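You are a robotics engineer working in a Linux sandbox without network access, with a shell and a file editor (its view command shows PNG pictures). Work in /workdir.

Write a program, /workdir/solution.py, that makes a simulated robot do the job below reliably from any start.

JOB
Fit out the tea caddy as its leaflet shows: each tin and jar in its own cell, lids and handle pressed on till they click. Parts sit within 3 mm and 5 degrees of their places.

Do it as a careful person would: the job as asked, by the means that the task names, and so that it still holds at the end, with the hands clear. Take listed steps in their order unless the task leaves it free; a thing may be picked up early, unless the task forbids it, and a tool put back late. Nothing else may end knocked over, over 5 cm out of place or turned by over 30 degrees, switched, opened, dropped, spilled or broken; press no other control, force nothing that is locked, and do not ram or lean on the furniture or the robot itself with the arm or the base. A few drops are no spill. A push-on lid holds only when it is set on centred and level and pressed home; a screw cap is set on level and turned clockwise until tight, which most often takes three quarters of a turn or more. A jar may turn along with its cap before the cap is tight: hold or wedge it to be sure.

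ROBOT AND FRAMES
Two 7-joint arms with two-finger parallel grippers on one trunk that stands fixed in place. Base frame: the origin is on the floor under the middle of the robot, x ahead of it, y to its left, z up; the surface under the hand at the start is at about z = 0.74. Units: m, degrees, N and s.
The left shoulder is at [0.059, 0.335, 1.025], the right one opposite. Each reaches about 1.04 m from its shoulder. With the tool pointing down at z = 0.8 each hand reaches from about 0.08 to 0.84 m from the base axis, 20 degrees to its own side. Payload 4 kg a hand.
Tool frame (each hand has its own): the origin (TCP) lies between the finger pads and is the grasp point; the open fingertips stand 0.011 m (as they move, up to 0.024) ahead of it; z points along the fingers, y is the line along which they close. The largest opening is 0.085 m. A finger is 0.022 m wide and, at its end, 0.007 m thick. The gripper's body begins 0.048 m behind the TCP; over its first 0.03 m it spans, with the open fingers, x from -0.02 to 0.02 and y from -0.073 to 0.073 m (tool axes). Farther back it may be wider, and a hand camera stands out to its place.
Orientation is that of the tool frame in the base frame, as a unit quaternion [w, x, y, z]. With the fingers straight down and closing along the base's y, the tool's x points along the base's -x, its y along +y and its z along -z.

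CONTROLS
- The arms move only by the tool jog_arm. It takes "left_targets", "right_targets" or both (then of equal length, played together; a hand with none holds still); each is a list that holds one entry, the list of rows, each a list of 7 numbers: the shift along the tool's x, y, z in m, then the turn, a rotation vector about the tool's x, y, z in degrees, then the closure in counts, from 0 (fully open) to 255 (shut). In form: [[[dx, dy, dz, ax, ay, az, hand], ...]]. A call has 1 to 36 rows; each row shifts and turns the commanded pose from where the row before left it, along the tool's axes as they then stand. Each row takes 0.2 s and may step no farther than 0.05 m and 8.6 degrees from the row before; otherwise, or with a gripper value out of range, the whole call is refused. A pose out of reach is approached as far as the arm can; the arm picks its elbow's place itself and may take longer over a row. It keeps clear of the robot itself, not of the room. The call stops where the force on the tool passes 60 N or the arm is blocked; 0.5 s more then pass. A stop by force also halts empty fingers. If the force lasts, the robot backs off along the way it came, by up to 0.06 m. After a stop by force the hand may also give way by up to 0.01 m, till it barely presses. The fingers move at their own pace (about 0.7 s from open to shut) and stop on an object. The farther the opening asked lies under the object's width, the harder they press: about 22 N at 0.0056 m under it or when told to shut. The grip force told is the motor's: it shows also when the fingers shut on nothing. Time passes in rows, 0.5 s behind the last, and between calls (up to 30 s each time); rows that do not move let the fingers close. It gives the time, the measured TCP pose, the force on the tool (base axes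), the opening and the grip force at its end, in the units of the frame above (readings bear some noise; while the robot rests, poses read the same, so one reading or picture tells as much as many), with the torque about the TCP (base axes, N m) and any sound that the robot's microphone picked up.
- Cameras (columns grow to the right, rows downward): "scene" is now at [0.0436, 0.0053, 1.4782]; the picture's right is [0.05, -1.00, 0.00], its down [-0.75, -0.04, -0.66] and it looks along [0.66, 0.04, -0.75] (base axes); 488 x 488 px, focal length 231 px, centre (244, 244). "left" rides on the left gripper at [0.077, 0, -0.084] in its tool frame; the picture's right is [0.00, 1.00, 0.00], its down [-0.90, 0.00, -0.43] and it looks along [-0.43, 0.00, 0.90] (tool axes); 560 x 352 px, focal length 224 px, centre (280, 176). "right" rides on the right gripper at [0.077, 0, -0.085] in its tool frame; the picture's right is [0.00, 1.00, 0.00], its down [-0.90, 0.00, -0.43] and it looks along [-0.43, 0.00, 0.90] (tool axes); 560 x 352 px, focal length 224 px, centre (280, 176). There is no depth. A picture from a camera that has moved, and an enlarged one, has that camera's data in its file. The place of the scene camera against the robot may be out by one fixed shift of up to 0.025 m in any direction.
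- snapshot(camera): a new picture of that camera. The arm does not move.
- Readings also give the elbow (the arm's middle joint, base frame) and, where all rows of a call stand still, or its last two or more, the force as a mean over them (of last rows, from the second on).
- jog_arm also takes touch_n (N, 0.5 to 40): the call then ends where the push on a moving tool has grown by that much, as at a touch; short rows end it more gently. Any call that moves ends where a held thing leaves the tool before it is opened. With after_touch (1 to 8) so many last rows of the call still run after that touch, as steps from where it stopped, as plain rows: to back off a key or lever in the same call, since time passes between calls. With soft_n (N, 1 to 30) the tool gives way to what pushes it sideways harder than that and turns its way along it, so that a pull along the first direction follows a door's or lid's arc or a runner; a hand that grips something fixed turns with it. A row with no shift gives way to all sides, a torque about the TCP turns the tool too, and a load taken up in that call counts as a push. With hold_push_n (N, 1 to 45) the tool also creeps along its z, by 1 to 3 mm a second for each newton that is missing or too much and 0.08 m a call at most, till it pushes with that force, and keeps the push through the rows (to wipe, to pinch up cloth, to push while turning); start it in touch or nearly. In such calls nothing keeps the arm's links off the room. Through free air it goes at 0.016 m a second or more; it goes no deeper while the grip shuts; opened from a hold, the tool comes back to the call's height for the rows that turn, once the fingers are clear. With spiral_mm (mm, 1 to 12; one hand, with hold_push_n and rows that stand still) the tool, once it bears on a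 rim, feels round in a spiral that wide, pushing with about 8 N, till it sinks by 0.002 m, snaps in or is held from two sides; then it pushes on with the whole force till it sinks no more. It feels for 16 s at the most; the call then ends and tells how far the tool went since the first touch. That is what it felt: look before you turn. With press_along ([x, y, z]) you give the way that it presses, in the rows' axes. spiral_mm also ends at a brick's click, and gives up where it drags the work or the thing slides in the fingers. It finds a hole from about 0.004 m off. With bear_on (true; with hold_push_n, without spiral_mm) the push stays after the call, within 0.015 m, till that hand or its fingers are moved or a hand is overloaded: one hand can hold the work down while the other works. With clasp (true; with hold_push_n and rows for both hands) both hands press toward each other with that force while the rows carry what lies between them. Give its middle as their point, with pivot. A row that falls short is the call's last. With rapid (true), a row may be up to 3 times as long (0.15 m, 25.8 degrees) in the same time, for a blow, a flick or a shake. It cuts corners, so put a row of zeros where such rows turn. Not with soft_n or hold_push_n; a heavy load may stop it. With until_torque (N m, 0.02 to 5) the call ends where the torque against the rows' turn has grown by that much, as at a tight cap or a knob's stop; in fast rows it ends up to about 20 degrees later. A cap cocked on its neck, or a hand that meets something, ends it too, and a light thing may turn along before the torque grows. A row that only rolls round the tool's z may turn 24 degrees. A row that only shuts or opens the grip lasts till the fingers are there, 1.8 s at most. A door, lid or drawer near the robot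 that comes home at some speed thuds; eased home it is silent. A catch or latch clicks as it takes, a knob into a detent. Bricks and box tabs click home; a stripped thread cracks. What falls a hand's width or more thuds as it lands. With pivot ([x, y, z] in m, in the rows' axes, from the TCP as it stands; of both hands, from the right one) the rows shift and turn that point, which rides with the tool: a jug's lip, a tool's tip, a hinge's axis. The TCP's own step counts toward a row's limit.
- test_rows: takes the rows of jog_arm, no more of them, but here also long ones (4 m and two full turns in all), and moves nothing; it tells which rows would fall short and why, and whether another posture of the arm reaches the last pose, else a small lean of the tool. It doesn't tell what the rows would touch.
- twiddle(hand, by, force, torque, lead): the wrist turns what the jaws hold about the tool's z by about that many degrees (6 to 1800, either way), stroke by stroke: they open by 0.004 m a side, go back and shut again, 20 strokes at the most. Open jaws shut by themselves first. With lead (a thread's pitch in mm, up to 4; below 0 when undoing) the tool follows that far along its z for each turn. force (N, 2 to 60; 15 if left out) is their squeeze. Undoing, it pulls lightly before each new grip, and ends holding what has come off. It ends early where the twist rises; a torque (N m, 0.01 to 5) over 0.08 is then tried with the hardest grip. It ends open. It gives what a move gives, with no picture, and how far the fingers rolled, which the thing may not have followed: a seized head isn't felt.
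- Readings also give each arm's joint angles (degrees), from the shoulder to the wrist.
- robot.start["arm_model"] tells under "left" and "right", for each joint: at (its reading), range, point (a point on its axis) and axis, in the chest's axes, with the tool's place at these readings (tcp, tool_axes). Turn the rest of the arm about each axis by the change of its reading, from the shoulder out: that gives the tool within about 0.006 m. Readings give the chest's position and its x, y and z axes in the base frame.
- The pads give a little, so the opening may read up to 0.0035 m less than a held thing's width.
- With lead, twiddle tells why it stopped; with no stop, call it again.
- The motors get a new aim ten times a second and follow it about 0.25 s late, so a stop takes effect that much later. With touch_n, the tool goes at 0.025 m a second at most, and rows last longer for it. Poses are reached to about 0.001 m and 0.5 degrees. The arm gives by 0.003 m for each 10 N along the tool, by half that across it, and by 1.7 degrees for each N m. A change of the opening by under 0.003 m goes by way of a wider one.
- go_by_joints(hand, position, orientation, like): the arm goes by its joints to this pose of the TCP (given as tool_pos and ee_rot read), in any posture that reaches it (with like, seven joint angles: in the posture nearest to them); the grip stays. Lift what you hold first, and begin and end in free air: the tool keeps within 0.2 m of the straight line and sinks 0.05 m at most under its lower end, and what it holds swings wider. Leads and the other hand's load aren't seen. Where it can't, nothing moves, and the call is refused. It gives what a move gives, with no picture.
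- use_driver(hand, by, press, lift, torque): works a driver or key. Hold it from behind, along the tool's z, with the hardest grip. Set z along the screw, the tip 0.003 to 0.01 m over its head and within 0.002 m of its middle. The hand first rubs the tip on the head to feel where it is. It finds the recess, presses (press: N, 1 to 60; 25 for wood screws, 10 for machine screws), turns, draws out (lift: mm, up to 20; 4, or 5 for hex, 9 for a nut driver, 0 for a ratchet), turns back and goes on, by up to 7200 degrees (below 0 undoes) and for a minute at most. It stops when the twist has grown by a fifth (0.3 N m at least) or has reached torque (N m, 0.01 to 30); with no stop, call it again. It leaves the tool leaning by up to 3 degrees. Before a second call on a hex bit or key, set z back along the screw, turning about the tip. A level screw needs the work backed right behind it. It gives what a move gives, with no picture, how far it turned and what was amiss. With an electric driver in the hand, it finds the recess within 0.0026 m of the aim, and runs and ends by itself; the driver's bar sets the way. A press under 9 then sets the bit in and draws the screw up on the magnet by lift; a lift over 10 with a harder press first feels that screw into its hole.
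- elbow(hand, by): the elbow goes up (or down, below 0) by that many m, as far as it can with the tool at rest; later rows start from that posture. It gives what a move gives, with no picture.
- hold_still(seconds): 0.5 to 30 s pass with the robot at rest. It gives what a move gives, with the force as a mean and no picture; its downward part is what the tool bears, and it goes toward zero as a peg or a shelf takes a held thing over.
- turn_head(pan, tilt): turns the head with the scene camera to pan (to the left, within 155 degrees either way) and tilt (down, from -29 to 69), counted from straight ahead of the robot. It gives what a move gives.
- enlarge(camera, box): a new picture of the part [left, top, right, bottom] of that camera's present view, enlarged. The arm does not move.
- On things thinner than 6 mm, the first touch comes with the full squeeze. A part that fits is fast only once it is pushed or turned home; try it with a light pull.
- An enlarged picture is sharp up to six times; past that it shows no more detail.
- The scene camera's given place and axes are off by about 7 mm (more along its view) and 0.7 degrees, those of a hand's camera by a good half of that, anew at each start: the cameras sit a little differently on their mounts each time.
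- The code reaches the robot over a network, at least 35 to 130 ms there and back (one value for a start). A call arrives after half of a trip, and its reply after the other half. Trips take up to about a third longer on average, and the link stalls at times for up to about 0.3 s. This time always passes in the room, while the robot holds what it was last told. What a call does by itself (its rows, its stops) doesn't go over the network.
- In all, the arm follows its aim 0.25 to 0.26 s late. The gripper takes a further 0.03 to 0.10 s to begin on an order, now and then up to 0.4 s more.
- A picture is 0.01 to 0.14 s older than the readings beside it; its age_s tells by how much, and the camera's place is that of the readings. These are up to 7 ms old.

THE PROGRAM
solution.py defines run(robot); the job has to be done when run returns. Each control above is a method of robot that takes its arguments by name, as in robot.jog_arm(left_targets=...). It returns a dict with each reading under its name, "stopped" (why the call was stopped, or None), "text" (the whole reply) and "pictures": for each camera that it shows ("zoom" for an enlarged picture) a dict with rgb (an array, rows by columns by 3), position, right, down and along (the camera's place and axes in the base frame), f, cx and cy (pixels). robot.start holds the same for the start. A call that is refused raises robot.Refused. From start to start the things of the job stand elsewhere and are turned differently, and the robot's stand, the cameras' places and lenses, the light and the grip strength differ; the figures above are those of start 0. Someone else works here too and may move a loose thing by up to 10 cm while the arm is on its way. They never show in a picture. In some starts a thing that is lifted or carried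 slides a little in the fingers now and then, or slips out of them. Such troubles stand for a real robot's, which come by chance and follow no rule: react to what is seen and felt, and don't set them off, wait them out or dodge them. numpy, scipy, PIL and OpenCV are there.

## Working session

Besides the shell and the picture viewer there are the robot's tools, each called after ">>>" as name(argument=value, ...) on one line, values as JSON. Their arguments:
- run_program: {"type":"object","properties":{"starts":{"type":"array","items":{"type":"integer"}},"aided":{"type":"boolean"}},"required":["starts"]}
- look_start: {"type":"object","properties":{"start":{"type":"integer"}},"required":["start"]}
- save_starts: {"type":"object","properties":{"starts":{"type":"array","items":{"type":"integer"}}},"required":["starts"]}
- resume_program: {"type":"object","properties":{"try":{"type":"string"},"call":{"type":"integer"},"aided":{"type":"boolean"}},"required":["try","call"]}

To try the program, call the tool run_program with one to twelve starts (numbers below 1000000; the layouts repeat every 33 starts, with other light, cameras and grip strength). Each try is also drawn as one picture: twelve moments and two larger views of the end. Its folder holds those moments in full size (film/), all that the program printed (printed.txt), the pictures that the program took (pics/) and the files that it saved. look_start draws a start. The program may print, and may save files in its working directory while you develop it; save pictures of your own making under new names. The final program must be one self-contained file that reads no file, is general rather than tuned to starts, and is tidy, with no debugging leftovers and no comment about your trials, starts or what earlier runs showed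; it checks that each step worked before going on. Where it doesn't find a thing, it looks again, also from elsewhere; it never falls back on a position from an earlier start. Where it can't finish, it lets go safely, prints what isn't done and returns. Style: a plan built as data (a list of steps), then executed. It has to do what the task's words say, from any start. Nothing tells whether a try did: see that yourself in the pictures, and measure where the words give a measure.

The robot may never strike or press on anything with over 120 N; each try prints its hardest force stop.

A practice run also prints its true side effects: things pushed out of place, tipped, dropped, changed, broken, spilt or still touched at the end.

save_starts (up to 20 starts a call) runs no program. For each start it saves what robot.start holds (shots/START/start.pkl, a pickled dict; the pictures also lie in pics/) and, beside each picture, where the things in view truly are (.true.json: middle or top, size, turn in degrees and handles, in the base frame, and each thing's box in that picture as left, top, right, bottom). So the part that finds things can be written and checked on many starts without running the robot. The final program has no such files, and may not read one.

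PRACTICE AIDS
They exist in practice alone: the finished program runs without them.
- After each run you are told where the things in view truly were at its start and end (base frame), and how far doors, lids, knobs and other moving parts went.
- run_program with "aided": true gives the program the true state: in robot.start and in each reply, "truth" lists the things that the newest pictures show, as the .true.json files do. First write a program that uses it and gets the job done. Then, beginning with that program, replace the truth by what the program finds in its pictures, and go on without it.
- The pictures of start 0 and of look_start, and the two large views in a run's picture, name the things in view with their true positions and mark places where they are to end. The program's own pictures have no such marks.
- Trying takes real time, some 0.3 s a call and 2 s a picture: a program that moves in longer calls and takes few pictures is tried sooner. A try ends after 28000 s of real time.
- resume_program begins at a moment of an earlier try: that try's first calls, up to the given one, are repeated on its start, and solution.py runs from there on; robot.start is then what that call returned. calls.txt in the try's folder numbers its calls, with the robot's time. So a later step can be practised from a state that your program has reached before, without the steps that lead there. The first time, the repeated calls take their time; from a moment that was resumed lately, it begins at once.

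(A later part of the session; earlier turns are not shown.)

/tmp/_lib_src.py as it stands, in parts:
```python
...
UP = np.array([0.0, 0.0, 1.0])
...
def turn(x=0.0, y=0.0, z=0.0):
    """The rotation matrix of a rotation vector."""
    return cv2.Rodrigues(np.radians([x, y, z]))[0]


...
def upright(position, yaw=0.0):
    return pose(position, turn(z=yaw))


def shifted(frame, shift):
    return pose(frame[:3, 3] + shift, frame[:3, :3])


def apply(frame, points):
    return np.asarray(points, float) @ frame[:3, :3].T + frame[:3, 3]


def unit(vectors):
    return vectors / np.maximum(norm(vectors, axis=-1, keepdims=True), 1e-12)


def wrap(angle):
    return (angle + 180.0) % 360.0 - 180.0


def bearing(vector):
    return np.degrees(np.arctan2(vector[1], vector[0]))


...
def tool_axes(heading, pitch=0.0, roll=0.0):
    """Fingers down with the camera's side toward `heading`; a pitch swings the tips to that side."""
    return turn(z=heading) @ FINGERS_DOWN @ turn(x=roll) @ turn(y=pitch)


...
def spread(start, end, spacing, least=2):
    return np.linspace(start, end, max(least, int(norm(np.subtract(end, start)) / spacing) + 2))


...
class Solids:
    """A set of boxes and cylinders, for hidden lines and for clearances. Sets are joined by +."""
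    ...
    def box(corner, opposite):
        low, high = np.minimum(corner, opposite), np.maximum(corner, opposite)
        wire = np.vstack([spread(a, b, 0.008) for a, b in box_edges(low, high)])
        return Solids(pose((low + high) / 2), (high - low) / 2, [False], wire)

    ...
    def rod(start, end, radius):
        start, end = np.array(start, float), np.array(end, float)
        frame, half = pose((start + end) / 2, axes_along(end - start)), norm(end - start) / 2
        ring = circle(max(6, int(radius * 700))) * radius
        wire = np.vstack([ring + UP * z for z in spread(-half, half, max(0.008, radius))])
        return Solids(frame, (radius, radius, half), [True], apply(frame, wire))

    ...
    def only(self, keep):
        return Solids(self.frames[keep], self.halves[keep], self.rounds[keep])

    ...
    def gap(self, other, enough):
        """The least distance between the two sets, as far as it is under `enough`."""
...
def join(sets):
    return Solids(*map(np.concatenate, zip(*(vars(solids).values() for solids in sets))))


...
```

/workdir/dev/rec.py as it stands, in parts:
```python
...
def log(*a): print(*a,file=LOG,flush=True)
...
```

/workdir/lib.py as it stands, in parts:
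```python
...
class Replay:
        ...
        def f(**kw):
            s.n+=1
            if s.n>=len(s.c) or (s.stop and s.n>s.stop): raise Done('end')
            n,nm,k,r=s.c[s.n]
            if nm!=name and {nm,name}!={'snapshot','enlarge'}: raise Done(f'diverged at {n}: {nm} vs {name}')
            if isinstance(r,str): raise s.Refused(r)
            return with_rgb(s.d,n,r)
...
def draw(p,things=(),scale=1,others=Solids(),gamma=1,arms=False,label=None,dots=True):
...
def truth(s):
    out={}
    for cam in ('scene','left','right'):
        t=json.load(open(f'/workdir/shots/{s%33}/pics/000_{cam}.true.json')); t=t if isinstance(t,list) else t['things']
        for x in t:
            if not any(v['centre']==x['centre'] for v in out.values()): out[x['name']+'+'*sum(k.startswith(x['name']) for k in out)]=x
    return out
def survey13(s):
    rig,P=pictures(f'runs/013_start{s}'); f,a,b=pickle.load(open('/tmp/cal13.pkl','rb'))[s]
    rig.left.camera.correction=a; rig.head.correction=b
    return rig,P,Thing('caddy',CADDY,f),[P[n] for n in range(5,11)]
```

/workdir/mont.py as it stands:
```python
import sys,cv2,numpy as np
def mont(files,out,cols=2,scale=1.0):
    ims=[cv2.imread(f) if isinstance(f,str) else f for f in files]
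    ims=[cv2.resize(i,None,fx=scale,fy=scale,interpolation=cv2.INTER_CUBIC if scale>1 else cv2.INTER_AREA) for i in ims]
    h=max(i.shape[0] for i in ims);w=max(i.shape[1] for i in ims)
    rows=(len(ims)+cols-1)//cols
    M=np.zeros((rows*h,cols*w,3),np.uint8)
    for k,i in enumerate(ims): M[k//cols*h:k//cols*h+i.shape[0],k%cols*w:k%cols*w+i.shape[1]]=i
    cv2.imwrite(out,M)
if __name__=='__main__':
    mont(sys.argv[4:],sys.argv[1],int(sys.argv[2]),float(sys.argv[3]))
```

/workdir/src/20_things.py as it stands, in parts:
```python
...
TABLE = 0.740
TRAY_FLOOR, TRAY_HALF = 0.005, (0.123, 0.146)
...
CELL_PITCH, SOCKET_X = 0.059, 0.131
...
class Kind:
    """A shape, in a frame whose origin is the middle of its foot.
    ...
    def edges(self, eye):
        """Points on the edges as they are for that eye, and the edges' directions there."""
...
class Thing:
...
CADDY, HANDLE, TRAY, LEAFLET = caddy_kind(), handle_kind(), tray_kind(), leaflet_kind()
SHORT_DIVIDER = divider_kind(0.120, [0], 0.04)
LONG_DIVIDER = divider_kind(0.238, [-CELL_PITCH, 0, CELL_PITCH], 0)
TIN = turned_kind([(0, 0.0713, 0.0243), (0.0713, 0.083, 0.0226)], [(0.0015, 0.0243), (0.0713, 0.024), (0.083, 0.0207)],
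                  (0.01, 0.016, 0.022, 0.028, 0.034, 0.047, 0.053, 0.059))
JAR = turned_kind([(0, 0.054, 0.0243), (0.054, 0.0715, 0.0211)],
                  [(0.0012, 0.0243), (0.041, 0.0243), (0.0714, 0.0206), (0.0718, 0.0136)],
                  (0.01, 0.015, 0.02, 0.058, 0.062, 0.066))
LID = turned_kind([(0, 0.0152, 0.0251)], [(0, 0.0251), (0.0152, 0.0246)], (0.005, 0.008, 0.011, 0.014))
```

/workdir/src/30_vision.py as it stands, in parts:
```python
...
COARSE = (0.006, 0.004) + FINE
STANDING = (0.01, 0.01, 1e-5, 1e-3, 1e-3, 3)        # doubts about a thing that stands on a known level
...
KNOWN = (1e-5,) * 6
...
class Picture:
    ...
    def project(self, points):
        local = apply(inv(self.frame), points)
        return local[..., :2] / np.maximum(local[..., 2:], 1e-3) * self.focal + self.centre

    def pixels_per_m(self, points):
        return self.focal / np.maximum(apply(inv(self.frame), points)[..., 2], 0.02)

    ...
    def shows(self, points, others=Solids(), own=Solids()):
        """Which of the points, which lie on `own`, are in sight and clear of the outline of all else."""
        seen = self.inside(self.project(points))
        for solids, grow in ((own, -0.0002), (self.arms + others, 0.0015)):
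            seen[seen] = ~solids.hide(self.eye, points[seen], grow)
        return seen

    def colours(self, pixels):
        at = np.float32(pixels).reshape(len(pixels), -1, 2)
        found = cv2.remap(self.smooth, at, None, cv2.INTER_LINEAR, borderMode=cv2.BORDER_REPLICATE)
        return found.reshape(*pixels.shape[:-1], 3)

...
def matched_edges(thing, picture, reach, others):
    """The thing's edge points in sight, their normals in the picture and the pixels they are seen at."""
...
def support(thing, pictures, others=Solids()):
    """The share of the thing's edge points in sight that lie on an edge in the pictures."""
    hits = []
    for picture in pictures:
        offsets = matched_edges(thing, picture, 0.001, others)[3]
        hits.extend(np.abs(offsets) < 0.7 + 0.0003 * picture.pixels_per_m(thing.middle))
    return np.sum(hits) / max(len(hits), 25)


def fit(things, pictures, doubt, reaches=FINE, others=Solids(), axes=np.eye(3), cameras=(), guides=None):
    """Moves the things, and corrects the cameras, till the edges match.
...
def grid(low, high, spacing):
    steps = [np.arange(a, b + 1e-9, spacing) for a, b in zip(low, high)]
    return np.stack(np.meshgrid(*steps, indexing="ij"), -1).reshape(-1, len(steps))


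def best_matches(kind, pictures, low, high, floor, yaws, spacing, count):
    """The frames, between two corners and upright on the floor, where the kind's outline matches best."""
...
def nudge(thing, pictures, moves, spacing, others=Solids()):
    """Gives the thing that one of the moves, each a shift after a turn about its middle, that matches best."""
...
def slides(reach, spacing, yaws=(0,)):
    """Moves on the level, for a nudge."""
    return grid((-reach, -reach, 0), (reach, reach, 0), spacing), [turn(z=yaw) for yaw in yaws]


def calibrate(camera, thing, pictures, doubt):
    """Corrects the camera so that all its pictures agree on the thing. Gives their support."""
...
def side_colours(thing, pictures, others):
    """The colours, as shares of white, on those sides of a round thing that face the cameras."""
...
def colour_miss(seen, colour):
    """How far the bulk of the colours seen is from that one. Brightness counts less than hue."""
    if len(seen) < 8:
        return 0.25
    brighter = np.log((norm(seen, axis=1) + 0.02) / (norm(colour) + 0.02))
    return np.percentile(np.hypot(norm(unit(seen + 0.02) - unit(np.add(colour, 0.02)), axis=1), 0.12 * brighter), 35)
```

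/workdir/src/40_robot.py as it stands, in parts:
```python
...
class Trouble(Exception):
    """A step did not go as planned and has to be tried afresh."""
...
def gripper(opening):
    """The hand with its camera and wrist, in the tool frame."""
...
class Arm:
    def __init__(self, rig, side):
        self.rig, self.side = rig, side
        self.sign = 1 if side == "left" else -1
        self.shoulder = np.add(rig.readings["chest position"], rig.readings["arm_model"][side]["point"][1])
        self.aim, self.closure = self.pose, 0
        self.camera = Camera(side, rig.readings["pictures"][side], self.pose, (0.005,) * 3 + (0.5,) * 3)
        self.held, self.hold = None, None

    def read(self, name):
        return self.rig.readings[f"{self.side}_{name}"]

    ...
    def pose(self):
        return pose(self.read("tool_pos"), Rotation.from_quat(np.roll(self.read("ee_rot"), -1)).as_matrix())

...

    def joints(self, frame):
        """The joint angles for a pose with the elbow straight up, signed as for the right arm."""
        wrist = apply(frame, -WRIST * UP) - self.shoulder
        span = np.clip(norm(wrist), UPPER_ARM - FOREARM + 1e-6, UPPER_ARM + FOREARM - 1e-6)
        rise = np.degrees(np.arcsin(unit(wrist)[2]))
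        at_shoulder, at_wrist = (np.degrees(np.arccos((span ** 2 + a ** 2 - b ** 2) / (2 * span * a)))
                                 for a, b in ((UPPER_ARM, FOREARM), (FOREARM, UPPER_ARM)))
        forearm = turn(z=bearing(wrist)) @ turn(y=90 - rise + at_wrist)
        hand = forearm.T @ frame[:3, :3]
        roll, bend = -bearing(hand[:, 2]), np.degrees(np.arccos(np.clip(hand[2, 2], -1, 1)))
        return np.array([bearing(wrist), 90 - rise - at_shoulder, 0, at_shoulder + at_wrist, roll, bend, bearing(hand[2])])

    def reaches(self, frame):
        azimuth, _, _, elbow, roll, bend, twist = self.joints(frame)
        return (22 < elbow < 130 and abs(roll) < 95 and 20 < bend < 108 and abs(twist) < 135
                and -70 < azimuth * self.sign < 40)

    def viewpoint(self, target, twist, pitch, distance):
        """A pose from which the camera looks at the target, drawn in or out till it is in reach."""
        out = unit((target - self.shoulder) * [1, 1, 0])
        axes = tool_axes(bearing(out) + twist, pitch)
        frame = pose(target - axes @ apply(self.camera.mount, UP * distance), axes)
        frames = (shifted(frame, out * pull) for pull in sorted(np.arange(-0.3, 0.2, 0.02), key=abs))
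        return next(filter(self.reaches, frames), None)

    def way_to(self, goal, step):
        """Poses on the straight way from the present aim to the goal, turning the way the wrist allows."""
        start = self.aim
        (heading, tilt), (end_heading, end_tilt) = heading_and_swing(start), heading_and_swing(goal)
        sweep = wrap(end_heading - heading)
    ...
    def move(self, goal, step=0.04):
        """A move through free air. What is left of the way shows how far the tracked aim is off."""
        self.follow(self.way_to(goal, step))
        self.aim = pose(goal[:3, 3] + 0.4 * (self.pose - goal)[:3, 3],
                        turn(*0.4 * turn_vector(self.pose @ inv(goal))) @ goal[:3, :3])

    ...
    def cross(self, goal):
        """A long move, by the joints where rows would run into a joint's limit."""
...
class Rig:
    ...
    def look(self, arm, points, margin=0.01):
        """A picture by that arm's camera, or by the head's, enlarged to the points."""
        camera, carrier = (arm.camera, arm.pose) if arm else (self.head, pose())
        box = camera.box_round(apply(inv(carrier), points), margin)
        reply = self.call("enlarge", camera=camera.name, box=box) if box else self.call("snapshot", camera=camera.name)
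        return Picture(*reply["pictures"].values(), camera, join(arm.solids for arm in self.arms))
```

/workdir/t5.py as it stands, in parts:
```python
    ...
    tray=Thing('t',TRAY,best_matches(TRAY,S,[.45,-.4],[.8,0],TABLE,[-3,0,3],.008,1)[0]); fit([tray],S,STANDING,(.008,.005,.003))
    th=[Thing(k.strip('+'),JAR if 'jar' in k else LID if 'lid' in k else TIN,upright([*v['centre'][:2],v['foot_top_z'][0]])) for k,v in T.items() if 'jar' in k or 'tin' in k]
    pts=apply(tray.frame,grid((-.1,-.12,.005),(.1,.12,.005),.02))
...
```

```bash
cd /workdir && cat > src/50_world.py <<'E'


# ---------------------------------------------------------------- the world

CADDY_VIEWS = [(-110, -10, 0.31, 0.05), (-40, 15, 0.36, -0.1), (35, 0, 0.24, 0.08), (115, -10, 0.33, -0.06)]
SEARCH_VIEWS = [(0, 25, 0.33), (-70, 15, 0.33), (70, 15, 0.33), (0, 45, 0.33)]


def best_fitting(name, kind, frames, pictures, others=Solids()):
    """Of the frames, the one that fits the pictures best. Gives the thing and its support."""
    guesses = [Thing(name, kind, frame) for frame in frames]
    for guess in guesses:
        fit([guess], pictures, STANDING, COARSE, others)
    return max(((guess, support(guess, pictures, others)) for guess in guesses), key=lambda pair: pair[1], default=(None, 0))


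class World:
    """Where everything is, as far as the robot has seen it."""

    def __init__(self, rig):
        self.rig, self.caddy, self.trays = rig, None, []
        self.ground = Solids.box((0.15, -1, TABLE - 0.1), (1.3, 1, TABLE)).only([0])
        self.fixtures = Solids()
        self.loose, self.seated, self.lost = [], [], []

    def solids(self, *but):
        things = [self.caddy] + self.loose + self.seated + [arm.held for arm in self.rig.arms]
        return join([self.fixtures] + [thing.solids for thing in things if thing and thing not in but])

    def floor(self, point):
        inside = any(np.all(np.abs(apply(inv(tray.frame), point)[:2]) < TRAY_HALF) for tray in self.trays)
        return TABLE + TRAY_FLOOR * inside

    # ---- going about

    def travel(self, arm, goal):
        """Takes the hand and its load up, across over everything, and down to the goal."""
        other = self.rig.left if arm is self.rig.right else self.rig.right
        room, hand = self.solids(arm.held) + other.solids, arm.hand()
        margin = min(0.02, *(0.8 * hand.moved(end).gap(room, 0.03) for end in (arm.aim, goal)))
        lowest = TABLE + TIN.height + 0.02 - min(hand.moved(pose(rotation=end[:3, :3])).wire[:, 2].min() for end in (arm.aim, goal))
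        if norm((goal - arm.aim)[:2, 3]) < 0.06:
            lowest = TABLE
        for rise, pull in itertools.product((0, 0.03, 0.06, 0.1, 0.15, 0.2), (0, 0.08)):
            level = max(lowest, min(arm.aim[2, 3], goal[2, 3]) + rise, max(arm.aim[2, 3], goal[2, 3]) - 0.15 * (rise == 0))
            up, over = (arm.drawn_in(shifted(end, UP * max(0, level - end[2, 3])), pull) for end in (arm.aim, goal))
            way = arm.way_to(up, 0.03) + arm.way_to(over, 0.03, up) + arm.way_to(goal, 0.03, over)[::-1][:0] + [
                pose(position, goal[:3, :3]) for position in spread(over[:3, 3], goal[:3, 3], 0.03)]
            if all(hand.moved(frame).gap(room, margin) >= margin for frame in way):
                arm.move(up)
                arm.cross(over)
                return arm.move(goal)
        raise Trouble(f"no free way for the {arm.side} hand")

    def park(self, *arms):
        for arm in arms or self.rig.arms:
            if norm(arm.aim[:3, 3] - arm.rest[:3, 3]) > 0.02:
                self.travel(arm, arm.rest)

    def overview(self):
        """The table in six enlarged pictures by the head's camera."""
        self.park()
        return [self.rig.look(None, [*grid((x - 0.17, y - 0.2, TABLE), (x + 0.17, y + 0.2, TABLE), 0.1), (x + 0.17, y, z)], 0.02)
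                for x, z in ((0.44, 0.85), (0.78, 1.02)) for y in (-0.36, 0.04, 0.44)]

    def view(self, arm, target, twist, pitch, distance, points, margin):
        """A picture of the target by that hand, as a list that is empty where the view is not to be had."""
        frame = arm.viewpoint(target, twist, pitch, distance)
        if frame is None or arm.hand().moved(frame).gap(self.solids(arm.held), 0.03) < 0.03:
            return []
        self.travel(arm, frame)
        return [self.rig.look(arm, points, margin)]

    # ---- the first survey

    def survey(self):
        """Corrects the cameras on the caddy, and finds everything."""
        self.caddy, self.fixtures, self.loose = None, Solids(), []
        scene = self.overview()
        frames = best_matches(CADDY, scene, (0.25, -0.45), (0.85, 0.55), TABLE, range(0, 180, 4), 0.008, 1)
        if not frames:
            raise Trouble("the caddy is not in sight")
        self.caddy = Thing("caddy", CADDY, frames[0])
        self.find_fixtures(scene)
        seen = {arm: self.calibrate_hand(arm) for arm in (self.rig.right, self.rig.left)}
        if calibrate(self.rig.head, self.caddy, scene, KNOWN) < 0.6:
            raise Trouble("the head's camera does not show the caddy where the hand's does")
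        self.find_fixtures(scene)
        self.find_front(scene + seen[self.rig.left] + seen[self.rig.right])
        for pictures in (scene, *seen.values()):
            self.balance_white(pictures)
        self.lost = [Thing(name, kind, None) for name, (kind, _) in COLOURS.items() for _ in range(4 if kind is LID else 1)]
        self.search(scene)

    def calibrate_hand(self, arm):
        pictures, middle = [], self.caddy.middle
        for twist, pitch, distance, aside in CADDY_VIEWS:
            target = middle + turn(z=bearing(middle - arm.shoulder) + twist) @ (0, aside, 0)
            pictures += self.view(arm, target, twist, pitch, distance, self.caddy.solids.wire, 0.04)
        self.park(arm)
        if len(pictures) < 3 or calibrate(arm.camera, self.caddy, pictures, STANDING) < 0.6:
            raise Trouble(f"the {arm.side} hand's pictures do not agree on the caddy")
        return pictures

    def find_fixtures(self, scene):
        """The leaflet, the trays, and the rack in which the handle and the dividers stand."""
        frames = []
        for frame in best_matches(LEAFLET, scene, (0.7, -0.4), (1.1, 0.6), TABLE, (-3, 0, 3), 0.008, 4):
            guess = Thing("leaflet", LEAFLET, frame)
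            nudge(guess, scene, (grid((-0.02, -0.15, 0), (0.02, 0.15, 0), 0.004), [turn()]), 0.004)
            frames.append(guess.frame)
        leaflet = best_fitting("leaflet", LEAFLET, frames, scene)[0]
        frames = best_matches(TRAY, scene, (0.35, -0.5), (0.85, 0.7), TABLE, range(-6, 7, 3), 0.008, 40)
        apart = [frame for frame in frames if norm((frame - frames[0])[:3, 3]) > 0.3]
        self.trays = [best_fitting("tray", TRAY, some[:2], scene)[0] for some in (frames, apart)]
        if not leaflet or not all(self.trays):
            raise Trouble("the leaflet or a tray is not in sight")
        racks = [best_fitting("handle", HANDLE, best_matches(HANDLE, scene, tray.middle - 0.14, tray.middle + 0.14, TABLE + TRAY_FLOOR,
                                                             (87, 90, 93), 0.004, 3), scene) for tray in self.trays]
        handle, fitting = max(racks, key=lambda pair: pair[1])
        if fitting < 0.5:
            raise Trouble("the handle is not in sight")
        self.loose = [handle] + [Thing(name, kind, handle.frame @ place) for name, kind, place in RACK_PLACES]
        far, left = leaflet.frame[0, 3] + 0.06, max(tray.middle[1] for tray in self.trays) + TRAY_HALF[1] + 0.1
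        fence = Solids.box((far, -1, TABLE), (far + 0.1, 1, 1.6)) + Solids.box((0, left, TABLE), (far, left + 0.1, 1.6))
        self.fixtures = join([leaflet.solids, RACK.moved(handle.frame), fence.only([0, 1])] + [tray.solids for tray in self.trays])
        for tray in self.trays:
            self.ground += Solids.box((*TRAY_HALF, TRAY_FLOOR), (*np.negative(TRAY_HALF), 0)).moved(tray.frame).only([0])

    def find_front(self, pictures):
        """Turns the caddy's frame so that the side with the brass plate is its front."""
        plate = grid((-0.04, -0.0653, 0.014), (0.04, -0.0653, 0.03), 0.004)
        beside = plate * (0.5, 1, 1) + np.sign(plate + 1e-4) * (0.065, 0, 0)
        frames, shines = [self.caddy.frame @ upright((0, 0, 0), yaw) for yaw in (0, 180)], []
        for frame in frames:
            shine, weight = 0.03 * 0.25, 0.03
            for picture in pictures:
                facing = unit(picture.eye - apply(frame, plate.mean(0))) @ -frame[:3, 1]
                patches = [points[picture.shows(points, own=self.caddy.solids)] for points in (apply(frame, plate), apply(frame, beside))]
                if facing > 0.12 and min(map(len, patches)) > len(plate) / 2:
                    on, off = (np.median(picture.colours(picture.project(points))[:, 1]) + 5 for points in patches)
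                    shine, weight = shine + facing ** 2 * np.log(on / off), weight + facing ** 2
            shines.append(shine / weight)
        self.shines = shines
        if abs(shines[0] - shines[1]) < 0.12:
            raise Trouble("the caddy's front could not be told from its back")
        self.caddy.frame = frames[np.argmax(shines)]

    def balance_white(self, pictures):
        points = np.vstack([apply(tray.frame, grid((-0.1, -0.12, TRAY_FLOOR), (0.1, 0.12, TRAY_FLOOR), 0.01)) for tray in self.trays])
        seen = [picture.colours(picture.project(points)).reshape(-1, 3)[picture.shows(points, self.solids())] for picture in pictures]
        seen = np.vstack(seen)
        pale = seen[seen[:, 2] > 0.65 * seen[:, 0]]
        pictures[0].camera.white = np.median(pale, 0) if len(pale) > 30 else self.rig.head.white

    # ---- finding and measuring

    def detect(self, pictures):
        """Looks in the pictures for the round things that are lost, the tall ones first as they hide others."""
        for kinds in ((TIN, JAR), (LID,)):
            guesses = [Thing("", kind, shifted(frame, UP * (self.floor(frame[:3, 3]) - frame[2, 3])))
                       for kind in kinds if any(thing.kind is kind for thing in self.lost)
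                       for frame in best_matches(kind, pictures, (0.2, -0.65), (1.05, 0.7), TABLE + 0.002, [0], 0.004, 30)]
            ratings = {guess: self.rate(guess, pictures) for guess in guesses}
            while True:
                pairs = [(ratings[guess].get(thing.name, 0), guess, thing) for guess in guesses for thing in self.lost]
                rating, best, thing = max(pairs, key=lambda pair: pair[0], default=(0, None, None))
                if rating < 0.42:
                    break
                thing.frame, thing.rating = best.frame, rating
                self.lost.remove(thing)
                self.loose.append(thing)
                ratings.update({guess: self.rate(guess, pictures) for guess in guesses if norm(guess.middle - best.middle) < 0.16})

    def rate(self, guess, pictures):
        """Fits a round thing to the pictures. Tells for each name how well shape and colour suit it."""
        others = self.solids()
        if guess.solids.gap(others, 0.001) < -0.006:
            return {}
        fit([guess], pictures, STANDING, (0.005, 0.003, 0.002, 0.001), others)
        shape, seen = support(guess, pictures, others), side_colours(guess, pictures, others)
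        return {name: shape - 2 * colour_miss(seen, colour) for name, (kind, colour) in COLOURS.items() if kind is guess.kind}

    def search(self, scene=None):
        """Finds what is lost: with the head's camera, then with the hands' from other sides."""
        self.detect(scene or self.overview())
        spots = [np.array([x, y, TABLE + 0.03]) for x, y in ((0.78, -0.3), (0.7, -0.05), (0.5, -0.3), (0.45, 0), (0.6, 0.3))]
        for (twist, pitch, distance), spot in itertools.product(SEARCH_VIEWS, spots):
            if not self.lost:
                return
            arm = self.rig.left if spot[1] > 0.1 else self.rig.right
            self.park(*(other for other in self.rig.arms if other is not arm))
            self.detect(self.view(arm, spot, twist, pitch, distance, [spot], 1))

    def measure(self, thing, pictures, reach=0.012, doubt=STANDING):
        """Corrects the thing's place by the pictures. Tells whether they show it near its known place."""
        contents = self.seated if thing is self.caddy else []
        others, guesses = self.solids(thing), [replace(thing), replace(thing)]
        yaws = [0] if thing.kind.bands else range(-4, 5, 2)
        nudge(guesses[1], pictures, slides(reach, 0.002, yaws), 0.002, others)
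        for guess in guesses:
            fit([guess], pictures, doubt, others=others)
        supports = [support(guess, pictures, others) for guess in guesses]
        best = guesses[int(supports[1] > supports[0] + 0.03)]
        thing.rating = max(supports)
        if max(supports) < 0.45:
            return False
        change = best.frame @ inv(thing.frame)
        for moved in [thing] + contents:
            moved.frame = change @ moved.frame
        return True
E
python - <<'E'
s=open('/workdir/src/20_things.py').read()
s+='''
# The rack holds the handle and, in slots before it, the dividers. It is given in the standing handle's frame.
RACK = (Solids.box((-0.128, 0.027, 0), (0.128, 0.055, 0.018)) + Solids.box((-0.082, 0.075, 0), (0.082, 0.195, 0.018))
        + join(Solids.rod((x, 0, 0), (x, 0, 0.02), 0.01) for x in (-SOCKET_X, SOCKET_X)))
RACK_PLACES = [("long divider", LONG_DIVIDER, upright((0, 0.041, 0.001)))] + [
    ("short divider", SHORT_DIVIDER, upright((x, 0.135, 0.001), 90)) for x in (-0.06, 0, 0.06)]

# The colours of the round things, as shares of the trays' white.
COLOURS = {"black tea": (TIN, (0.59, 0.2, 0.15)), "green tea": (TIN, (0.23, 0.36, 0.2)),
           "mint tea": (TIN, (0.22, 0.49, 0.51)), "lemon tea": (TIN, (0.69, 0.54, 0.14)),
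           "coffee": (JAR, (0.32, 0.24, 0.18)), "cocoa": (JAR, (0.37, 0.25, 0.43)),
           "sugar": (JAR, (0.79, 0.78, 0.8)), "honey": (JAR, (0.76, 0.47, 0.18)), "lid": (LID, (0.54, 0.37, 0.12))}
'''
open('/workdir/src/20_things.py','w').write(s)
s=open('/workdir/src/40_robot.py').read()
s=s.replace('''        self.held, self.hold = None, None
''','''        self.held, self.hold = None, None
        self.rest = pose((0.36, 0.48 * self.sign, 1.07), tool_axes(60 * self.sign))
''')
s=s.replace('''    def joints(self, frame):''','''    def hand(self):
        """The gripper as it stands, with its load, in the tool frame."""
        fingers = gripper(round(float(self.read("grip_width")), 3))
        return fingers + self.held.kind.solids.moved(self.hold) if self.held else fingers

    def joints(self, frame):''')
s=s.replace('''    def viewpoint(self, target, twist, pitch, distance):
        """A pose from which the camera looks at the target, drawn in or out till it is in reach."""
        out = unit((target - self.shoulder) * [1, 1, 0])
        axes = tool_axes(bearing(out) + twist, pitch)
        frame = pose(target - axes @ apply(self.camera.mount, UP * distance), axes)
        frames = (shifted(frame, out * pull) for pull in sorted(np.arange(-0.3, 0.2, 0.02), key=abs))
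        return next(filter(self.reaches, frames), None)

    def way_to(self, goal, step):
        """Poses on the straight way from the present aim to the goal, turning the way the wrist allows."""
        start = self.aim
''','''    def drawn_in(self, frame, pull=0.0):
        """The pose drawn toward the shoulder by that much, or by the nearest length that leaves it in reach."""
        inward = unit((self.shoulder - frame[:3, 3]) * [1, 1, 0])
        frames = [shifted(frame, inward * (pull + more / 100)) for more in sorted(range(-20, 31), key=abs)]
        return next(filter(self.reaches, frames), frames[0])

    def viewpoint(self, target, twist, pitch, distance):
        """A pose from which the camera looks at the target."""
        axes = tool_axes(bearing(target - self.shoulder) + twist, pitch)
        return self.drawn_in(pose(target - axes @ apply(self.camera.mount, UP * distance), axes))

    def way_to(self, goal, step, start=None):
        """Poses on the straight way from the present aim to the goal, turning the way the wrist allows."""
        start = self.aim if start is None else start
''')
open('/workdir/src/40_robot.py','w').write(s)
s=open('/workdir/src/50_world.py').read()
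s=s.replace("if frame is None or arm.hand()","if not arm.reaches(frame) or arm.hand()")
s=s.replace('''            way = arm.way_to(up, 0.03) + arm.way_to(over, 0.03, up) + arm.way_to(goal, 0.03, over)[::-1][:0] + [
                pose(position, goal[:3, :3]) for position in spread(over[:3, 3], goal[:3, 3], 0.03)]
''','''            way = arm.way_to(up, 0.03) + arm.way_to(over, 0.03, up) + list(spread(over, goal, 0.03))
''')
open('/workdir/src/50_world.py','w').write(s)
s=open('/workdir/src/30_vision.py').read().replace("max(len(hits), 25)","max(len(hits), 40)"); open('/workdir/src/30_vision.py','w').write(s)
E
cat > t7.py <<'E'
from lib import *
import time
NM={'black tea':'black tea tin','lid':'tin lid'}
for s in map(int,sys.argv[1:]):
    rig,P,c,S=survey13(s); T=truth(s); Lp=[P[n] for n in (13,16,19,22)]; Rp=[P[n] for n in (27,30,33,36)]; t0=time.time()
    w=World(rig); w.caddy=c; w.find_fixtures(S)
    try: w.find_front(S+Lp)
    except Trouble as e: print(e)
    for ps in (S,Lp,Rp): w.balance_white(ps)
    w.lost=[Thing(name,kind,None) for name,(kind,_) in COLOURS.items() for _ in range(4 if kind is LID else 1)]
    w.detect(S); miss=[t.name for t in w.lost]
    for p in (P[30],P[33],P[27]):
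        if w.lost: w.detect([p])
    out=[]
    for t in w.loose[1:]:
        d=min((norm(np.array(v['centre'])-t.middle) for k,v in T.items() if t.name in k),default=9)
        out.append(f"{t.name[:3]}{getattr(t,'rating',0)*100:.0f}/{d*1000:.0f}")
    print(s,'yaw err',round(wrap(bearing(c.frame[:,0])-T['tea caddy']['yaw'])),np.round(w.shines,2),'miss',miss,[t.name for t in w.lost],round(time.time()-t0),'\n   ',' '.join(out))
    if s==7: mont([draw(P[n],w.loose,1.5,w.fixtures,arms=False) for n in (10,7)],'v/a.png',2,1)
E
(python t7.py 1 3 4 7 9 13 > /tmp/o1 2>&1 &  python t7.py 16 20 22 26 29 30 > /tmp/o2 2>&1; wait); cat /tmp/o1 /tmp/o2
```

```text
1 yaw err 0 [0.59 0.04] miss [] [] 16 
    lon0/2 sho0/1 sho0/2 sho0/2 coc80/1 min67/1 cof65/1 lem66/1 sug60/1 gre60/2 bla47/3 hon43/6 lid88/1 lid79/2 lid75/106 lid72/1
Traceback (most recent call last):
  File "/workdir/t7.py", line 6, in <module>
    w=World(rig); w.caddy=c; w.find_fixtures(S)
                             ~~~~~~~~~~~~~~~^^^
  File "/tmp/_lib_src.py", line 921, in find_fixtures
    raise Trouble("the handle is not in sight")
lib.Trouble: the handle is not in sight
Traceback (most recent call last):
  File "/workdir/t7.py", line 6, in <module>
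    w=World(rig); w.caddy=c; w.find_fixtures(S)
                             ~~~~~~~~~~~~~~~^^^
  File "/tmp/_lib_src.py", line 921, in find_fixtures
    raise Trouble("the handle is not in sight")
lib.Trouble: the handle is not in sight
```

```bash
cd /workdir && cat > t8.py <<'E'
from lib import *
for s in (3,16):
    rig,P,c,S=survey13(s)
    frames = best_matches(TRAY, S, (0.35, -0.5), (0.85, 0.7), TABLE, range(-6, 7, 3), 0.008, 40)
    print([f[:2,3].round(2).tolist() for f in frames])
E
python t8.py
```

```text
[[0.64, 0.41], [0.64, -0.22], [0.61, 0.41], [0.62, -0.21], [0.58, 0.41], [0.64, 0.4], [0.65, 0.41], [0.64, 0.35], [0.64, 0.21], [0.64, 0.33], [0.64, 0.28], [0.6, 0.4], [0.64, 0.23], [0.64, 0.27], [0.64, -0.2], [0.62, 0.4], [0.64, 0.2], [0.57, 0.41], [0.85, 0.4], [0.65, 0.12], [0.65, -0.21], [0.64, -0.07], [0.83, 0.4], [0.64, -0.08], [0.63, 0.12], [0.64, -0.35], [0.67, 0.41], [0.64, 0.25], [0.81, 0.4], [0.62, 0.21], [0.65, 0.4], [0.64, -0.13], [0.64, -0.18], [0.62, 0.35], [0.65, 0.08], [0.64, -0.16], [0.65, 0.2], [0.62, 0.28], [0.64, 0.56], [0.64, 0.32]]
[[0.64, 0.41], [0.64, -0.22], [0.62, 0.41], [0.64, 0.35], [0.64, 0.22], [0.65, 0.41], [0.59, 0.41], [0.64, 0.33], [0.62, 0.35], [0.61, 0.41], [0.64, -0.2], [0.62, -0.22], [0.64, 0.4], [0.59, 0.22], [0.57, 0.41], [0.64, 0.28], [0.64, -0.19], [0.59, 0.35], [0.64, 0.12], [0.64, 0.2], [0.65, 0.35], [0.61, 0.22], [0.63, -0.08], [0.83, 0.4], [0.62, 0.4], [0.64, 0.27], [0.81, 0.4], [0.65, 0.22], [0.64, -0.35], [0.61, 0.35], [0.85, 0.4], [0.56, 0.21], [0.62, 0.33], [0.67, 0.41], [0.64, -0.14], [0.64, -0.16], [0.56, 0.41], [0.64, 0.07], [0.65, -0.08], [0.62, 0.22]]
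```

```bash
cd /workdir && cat > t8.py <<'E'
from lib import *
for s in (3,16):
    rig,P,c,S=survey13(s)
    m=np.array([.638,.408,.746])
    for f in best_matches(HANDLE, S, m - 0.14, m + 0.14, TABLE + TRAY_FLOOR,(87, 90, 93), 0.004, 3):
        t=Thing('h',HANDLE,f.copy()); fit([t],S,STANDING,COARSE); print(f[:3,3],bearing(f[:,0]),t.frame[:3,3],support(t,S))
    frames = best_matches(TRAY, S, (0.35, -0.5), (0.85, 0.7), TABLE, range(-6, 7, 3), 0.008, 40)
    t,q=best_fitting('t',TRAY,frames[:2],S); print(t.frame[:3,3],q)
E
python t8.py
```

```text
[0.742 0.412 0.745] 90.0 [0.7413 0.4084 0.745 ] 0.8024691358024691
[0.742 0.396 0.745] 87.0 [0.7411 0.3967 0.745 ] 0.4352078239608802
[0.618 0.34  0.745] 93.0 [0.617  0.3373 0.745 ] 0.3158813263525305
[ 0.6364 -0.2188  0.74  ] 0.9826086956521739
[0.746 0.412 0.745] 90.0 [0.7432 0.409  0.745 ] 0.7994505494505495
[0.614 0.336 0.745] 93.0 [0.6155 0.3362 0.745 ] 0.281786941580756
[0.742 0.396 0.745] 87.0 [0.7404 0.3965 0.745 ] 0.39378238341968913
[ 0.6355 -0.2177  0.74  ] 0.9827586206896551
```

```bash
cd /workdir && python - <<'E'
s=open('/workdir/src/50_world.py').read()
s=s.replace("some[:2], scene","some[:1], scene")
s=s.replace('''        for tray in self.trays:
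            self.ground += Solids.box((*TRAY_HALF, TRAY_FLOOR), (*np.negative(TRAY_HALF), 0)).moved(tray.frame).only([0])
''','''        floor = Solids.box((*TRAY_HALF, TRAY_FLOOR), (*np.negative(TRAY_HALF), 0)).only([0])
        self.ground = join([self.ground.only([0])] + [floor.moved(tray.frame) for tray in self.trays])
''')
open('/workdir/src/50_world.py','w').write(s)
E
(python t7.py 1 3 4 7 9 13 > /tmp/o1 2>&1 &  python t7.py 16 20 22 26 29 30 > /tmp/o2 2>&1; wait); cat /tmp/o1 /tmp/o2
```

```text
1 yaw err 0 [0.59 0.04] miss [] [] 18 
    lon0/2 sho0/1 sho0/2 sho0/2 coc80/1 min67/1 cof65/1 lem66/1 sug60/1 gre60/2 bla47/3 hon43/6 lid88/1 lid79/2 lid75/106 lid72/1
3 yaw err -1 [ 0.59 -0.03] miss [] [] 17 
    lon0/2 sho0/1 sho0/2 sho0/2 hon79/2 coc77/2 lem63/1 cof60/1 min66/2 bla58/2 gre57/2 sug53/2 lid87/1 lid86/1 lid80/3 lid78/206
4 yaw err 0 [0.26 0.09] miss ['lid'] [] 18 
    lon0/2 sho0/1 sho0/1 sho0/2 coc79/1 cof77/1 hon75/0 bla73/1 sug61/1 min61/1 lem58/2 gre58/3 lid90/1 lid84/1 lid71/1 lid71/5
7 yaw err 0 [0.25 1.  ] miss ['sugar'] [] 14 
    lon0/2 sho0/2 sho0/2 sho0/2 coc86/1 hon76/1 cof72/1 bla62/2 gre58/1 min53/2 lem53/2 lid80/83 lid80/2 lid79/1 lid78/1 sug60/6
9 yaw err -1 [0.28 0.07] miss [] [] 15 
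    lon0/2 sho0/2 sho0/2 sho0/2 coc85/1 cof75/2 min67/2 lem59/1 hon53/6 sug51/380 bla48/3 gre48/4 lid90/3 lid89/1 lid78/213 lid76/2
13 yaw err 0 [0.18 0.91] miss [] [] 15 
    lon0/1 sho0/1 sho0/1 sho0/1 coc84/2 cof75/2 min72/4 hon70/2 gre68/5 bla65/2 lem62/1 sug51/570 lid88/1 lid87/132 lid79/2 lid78/2
16 yaw err -1 [0.21 0.66] miss [] [] 15 
    lon0/3 sho0/3 sho0/3 sho0/4 coc76/2 bla71/3 hon71/4 cof67/4 gre66/5 min63/5 sug58/1 lem52/4 lid87/1 lid86/141 lid83/3 lid80/3
20 yaw err 0 [0.06 0.57] miss ['mint tea'] [] 16 
    lon0/1 sho0/1 sho0/1 sho0/1 coc79/1 hon77/1 cof67/1 gre65/1 bla63/1 lem56/2 sug47/7 lid84/2 lid79/218 lid77/2 lid73/1 min81/11
22 yaw err -1 [0.17 1.07] miss [] [] 14 
    lon0/1 sho0/1 sho0/1 sho0/1 coc84/0 min77/3 hon73/0 cof67/0 bla66/1 lem63/2 gre60/3 sug53/343 lid92/136 lid90/1 lid85/1 lid76/0
26 yaw err 0 [0.05 0.66] miss ['black tea'] ['black tea'] 15 
    lon0/1 sho0/1 sho0/1 sho0/1 coc81/1 hon81/2 min79/3 lem78/2 cof76/1 gre65/1 sug63/2 lid87/226 lid83/2 lid79/2 lid77/1
29 yaw err 0 [0.17 0.93] miss ['coffee'] [] 15 
    lon0/2 sho0/1 sho0/2 sho0/2 coc87/2 hon80/1 min69/1 sug64/1 bla63/1 gre63/3 lem56/3 lid87/1 lid86/130 lid84/1 lid78/1 cof46/129
30 yaw err -1 [0.69 0.08] miss ['coffee'] [] 16 
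    lon0/1 sho0/1 sho0/1 sho0/1 hon78/2 min71/2 gre61/1 lem61/3 sug48/359 bla47/2 coc43/6 lid91/0 lid90/1 lid87/228 lid81/2 cof47/6
```

View /workdir/v/a.png

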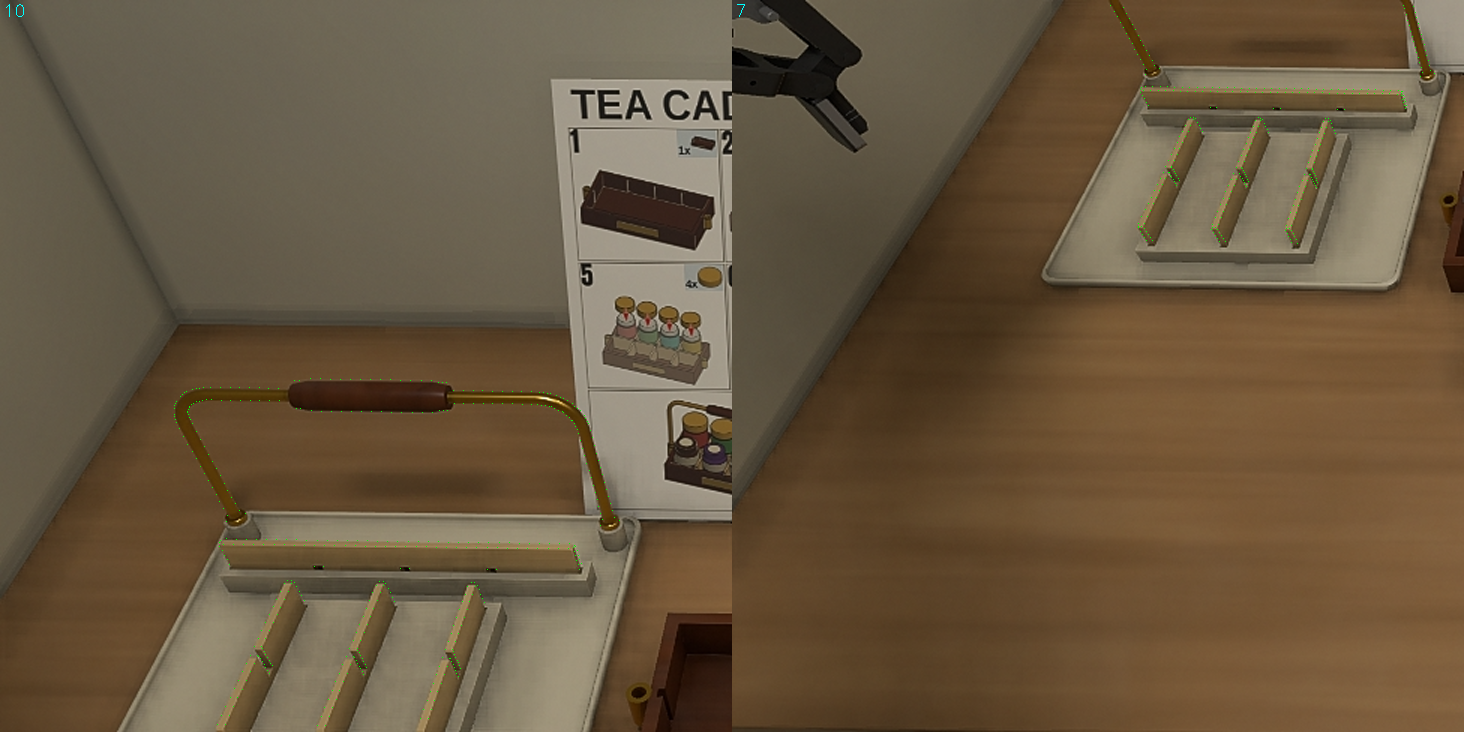

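```bash
cd /workdir && cat > t8.py <<'E'
from lib import *
import collections
acc=collections.defaultdict(list)
EXTRA={TIN:[(0.0015,.0243),(.0385,.0243),(.0675,.0243),(0.0713,0.024),(.0713,.0226),(0.083,0.0207),(.0822,.0226)],
 JAR:[(0.0012,0.0243),(.0275,.0243),(0.041,0.0243),(.046,.0243),(.0565,.0211),(0.0714,0.0206),(0.0718,0.0136)],LID:[(0,.0251),(.0152,.0246),(.0146,.0251)]}
for s in (1,3,4,7,9,13,16,20,22,26,29,30):
    rig,P,c,S=survey13(s); T=truth(s); Lp=[P[n] for n in (13,16,19,22)]
    th=[Thing(k.strip('+'),JAR if 'jar' in k else LID if 'lid' in k else TIN,upright([*v['centre'][:2],v['foot_top_z'][0]])) for k,v in T.items() if 'jar' in k or 'tin' in k]
    for cam,ps in (('S',S),('L',Lp)):
        for t in th:
            o=join(x.solids for x in th+[c] if x is not t); u=replace(t); fit([u],ps,STANDING,others=o)
            if support(u,ps,o)<.5: continue
            for z,r in EXTRA[t.kind]+[('side',0)]:
                k=Kind(t.kind.solids,rings=[(UP*z,r)]) if r else Kind(t.kind.solids,barrels=t.kind.barrels)
                for p in ps:
                    if not r and not len(t.kind.edges(apply(inv(u.frame),p.eye))[0])>sum(map(len,t.kind.fixed)): continue
                    pts,nr,px,off=matched_edges(Thing('',k,u.frame),p,.0025,o)
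                    if len(pts):
                        W=apply(u.frame,pts); front=unit(pts*[1,1,0])@unit((p.eye-u.middle)*[1,1,0])
                        outw=np.sign(((p.project(apply(u.frame,pts*[1.01,1.01,1]))-p.project(W))*nr).sum(1))
                        for f,x in zip(front,off*outw/p.pixels_per_m(W)*1000): acc[(t.name[-3:],str(z),r,cam,'front' if f>0 or not r else 'back')].append(x)
last=None
for k in sorted(acc):
    v=np.array(acc[k])
    if len(v)<60: continue
    if k[:3]!=last: print(); print(k[:3],end=' '); last=k[:3]
    m=np.nanmedian(v); print(f'{k[3]}{k[4][0]} {m:+.1f} hit {np.mean(abs(v)<.8):.2f}/{np.mean(abs(v-m)<.8):.2f}',end=' | ')
E
python t8.py
```

```text
('jar', '0.0012', 0.0243) Lf -0.2 hit 0.68/0.71 | Sb -0.5 hit 0.70/0.79 | Sf -0.2 hit 0.93/0.94 | 
('jar', '0.0275', 0.0243) Lf -0.9 hit 0.34/0.54 | Sb +0.2 hit 0.65/0.76 | Sf -1.1 hit 0.31/0.67 | 
('jar', '0.041', 0.0243) Lf -0.2 hit 0.46/0.50 | Sb -0.1 hit 0.55/0.53 | Sf -0.7 hit 0.40/0.55 | 
('jar', '0.046', 0.0243) Lf -0.5 hit 0.37/0.44 | Sb +0.1 hit 0.81/0.79 | Sf -0.8 hit 0.30/0.56 | 
('jar', '0.0565', 0.0211) Lf -0.6 hit 0.48/0.64 | Sb +0.3 hit 0.56/0.59 | Sf -0.6 hit 0.62/0.82 | 
('jar', '0.0714', 0.0206) Lb +0.2 hit 0.99/0.98 | Lf +0.1 hit 0.90/0.94 | Sb -0.1 hit 0.97/0.97 | Sf +0.6 hit 0.60/0.87 | 
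('jar', '0.0718', 0.0136) Lb +0.3 hit 0.72/0.72 | Lf -0.1 hit 0.76/0.76 | Sb -0.0 hit 0.72/0.72 | Sf -0.0 hit 0.71/0.71 | 
('jar', 'side', 0) Lf -0.1 hit 0.67/0.67 | Sf -0.1 hit 0.73/0.73 | 
('lid', '0', 0.0251) Lf -0.0 hit 0.74/0.74 | Sb +0.1 hit 0.97/0.99 | Sf +0.0 hit 1.00/1.00 | 
('lid', '0.0146', 0.0251) Lb -0.2 hit 0.73/0.81 | Lf -0.7 hit 0.54/0.74 | Sb -0.1 hit 1.00/1.00 | Sf -0.1 hit 0.80/0.81 | 
('lid', '0.0152', 0.0246) Lb +0.2 hit 0.83/0.86 | Lf -0.0 hit 0.77/0.77 | Sb +0.1 hit 0.99/0.99 | Sf +0.5 hit 0.69/0.80 | 
('lid', 'side', 0) Lf -0.3 hit 0.65/0.66 | Sf -0.0 hit 0.93/0.93 | 
('tin', '0.0015', 0.0243) Lf -0.1 hit 0.75/0.79 | Sb -0.2 hit 0.82/0.88 | Sf -0.1 hit 0.86/0.87 | 
('tin', '0.0385', 0.0243) Lf -0.1 hit 0.71/0.72 | Sb -0.1 hit 0.79/0.77 | Sf -0.4 hit 0.70/0.75 | 
('tin', '0.0675', 0.0243) Lf -0.4 hit 0.71/0.77 | Sb +0.4 hit 0.79/0.89 | Sf +0.1 hit 0.54/0.52 | 
('tin', '0.0713', 0.0226) Lf -0.7 hit 0.55/0.85 | Sb -0.6 hit 0.54/0.76 | Sf -0.8 hit 0.40/0.82 | 
('tin', '0.0713', 0.024) Lf +0.8 hit 0.39/0.65 | Sb +0.5 hit 0.66/0.85 | Sf +0.9 hit 0.30/0.61 | 
('tin', '0.0822', 0.0226) Lf -1.4 hit 0.19/0.45 | Sb -0.4 hit 0.60/0.66 | Sf -1.1 hit 0.24/0.41 | 
('tin', '0.083', 0.0207) Lb +0.3 hit 0.63/0.57 | Lf +0.1 hit 0.63/0.66 | Sb -0.3 hit 0.60/0.69 | Sf -0.1 hit 0.54/0.52 | 
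('tin', 'side', 0) Lf -0.2 hit 0.69/0.70 | Sf -0.2 hit 0.72/0.75 | 
```

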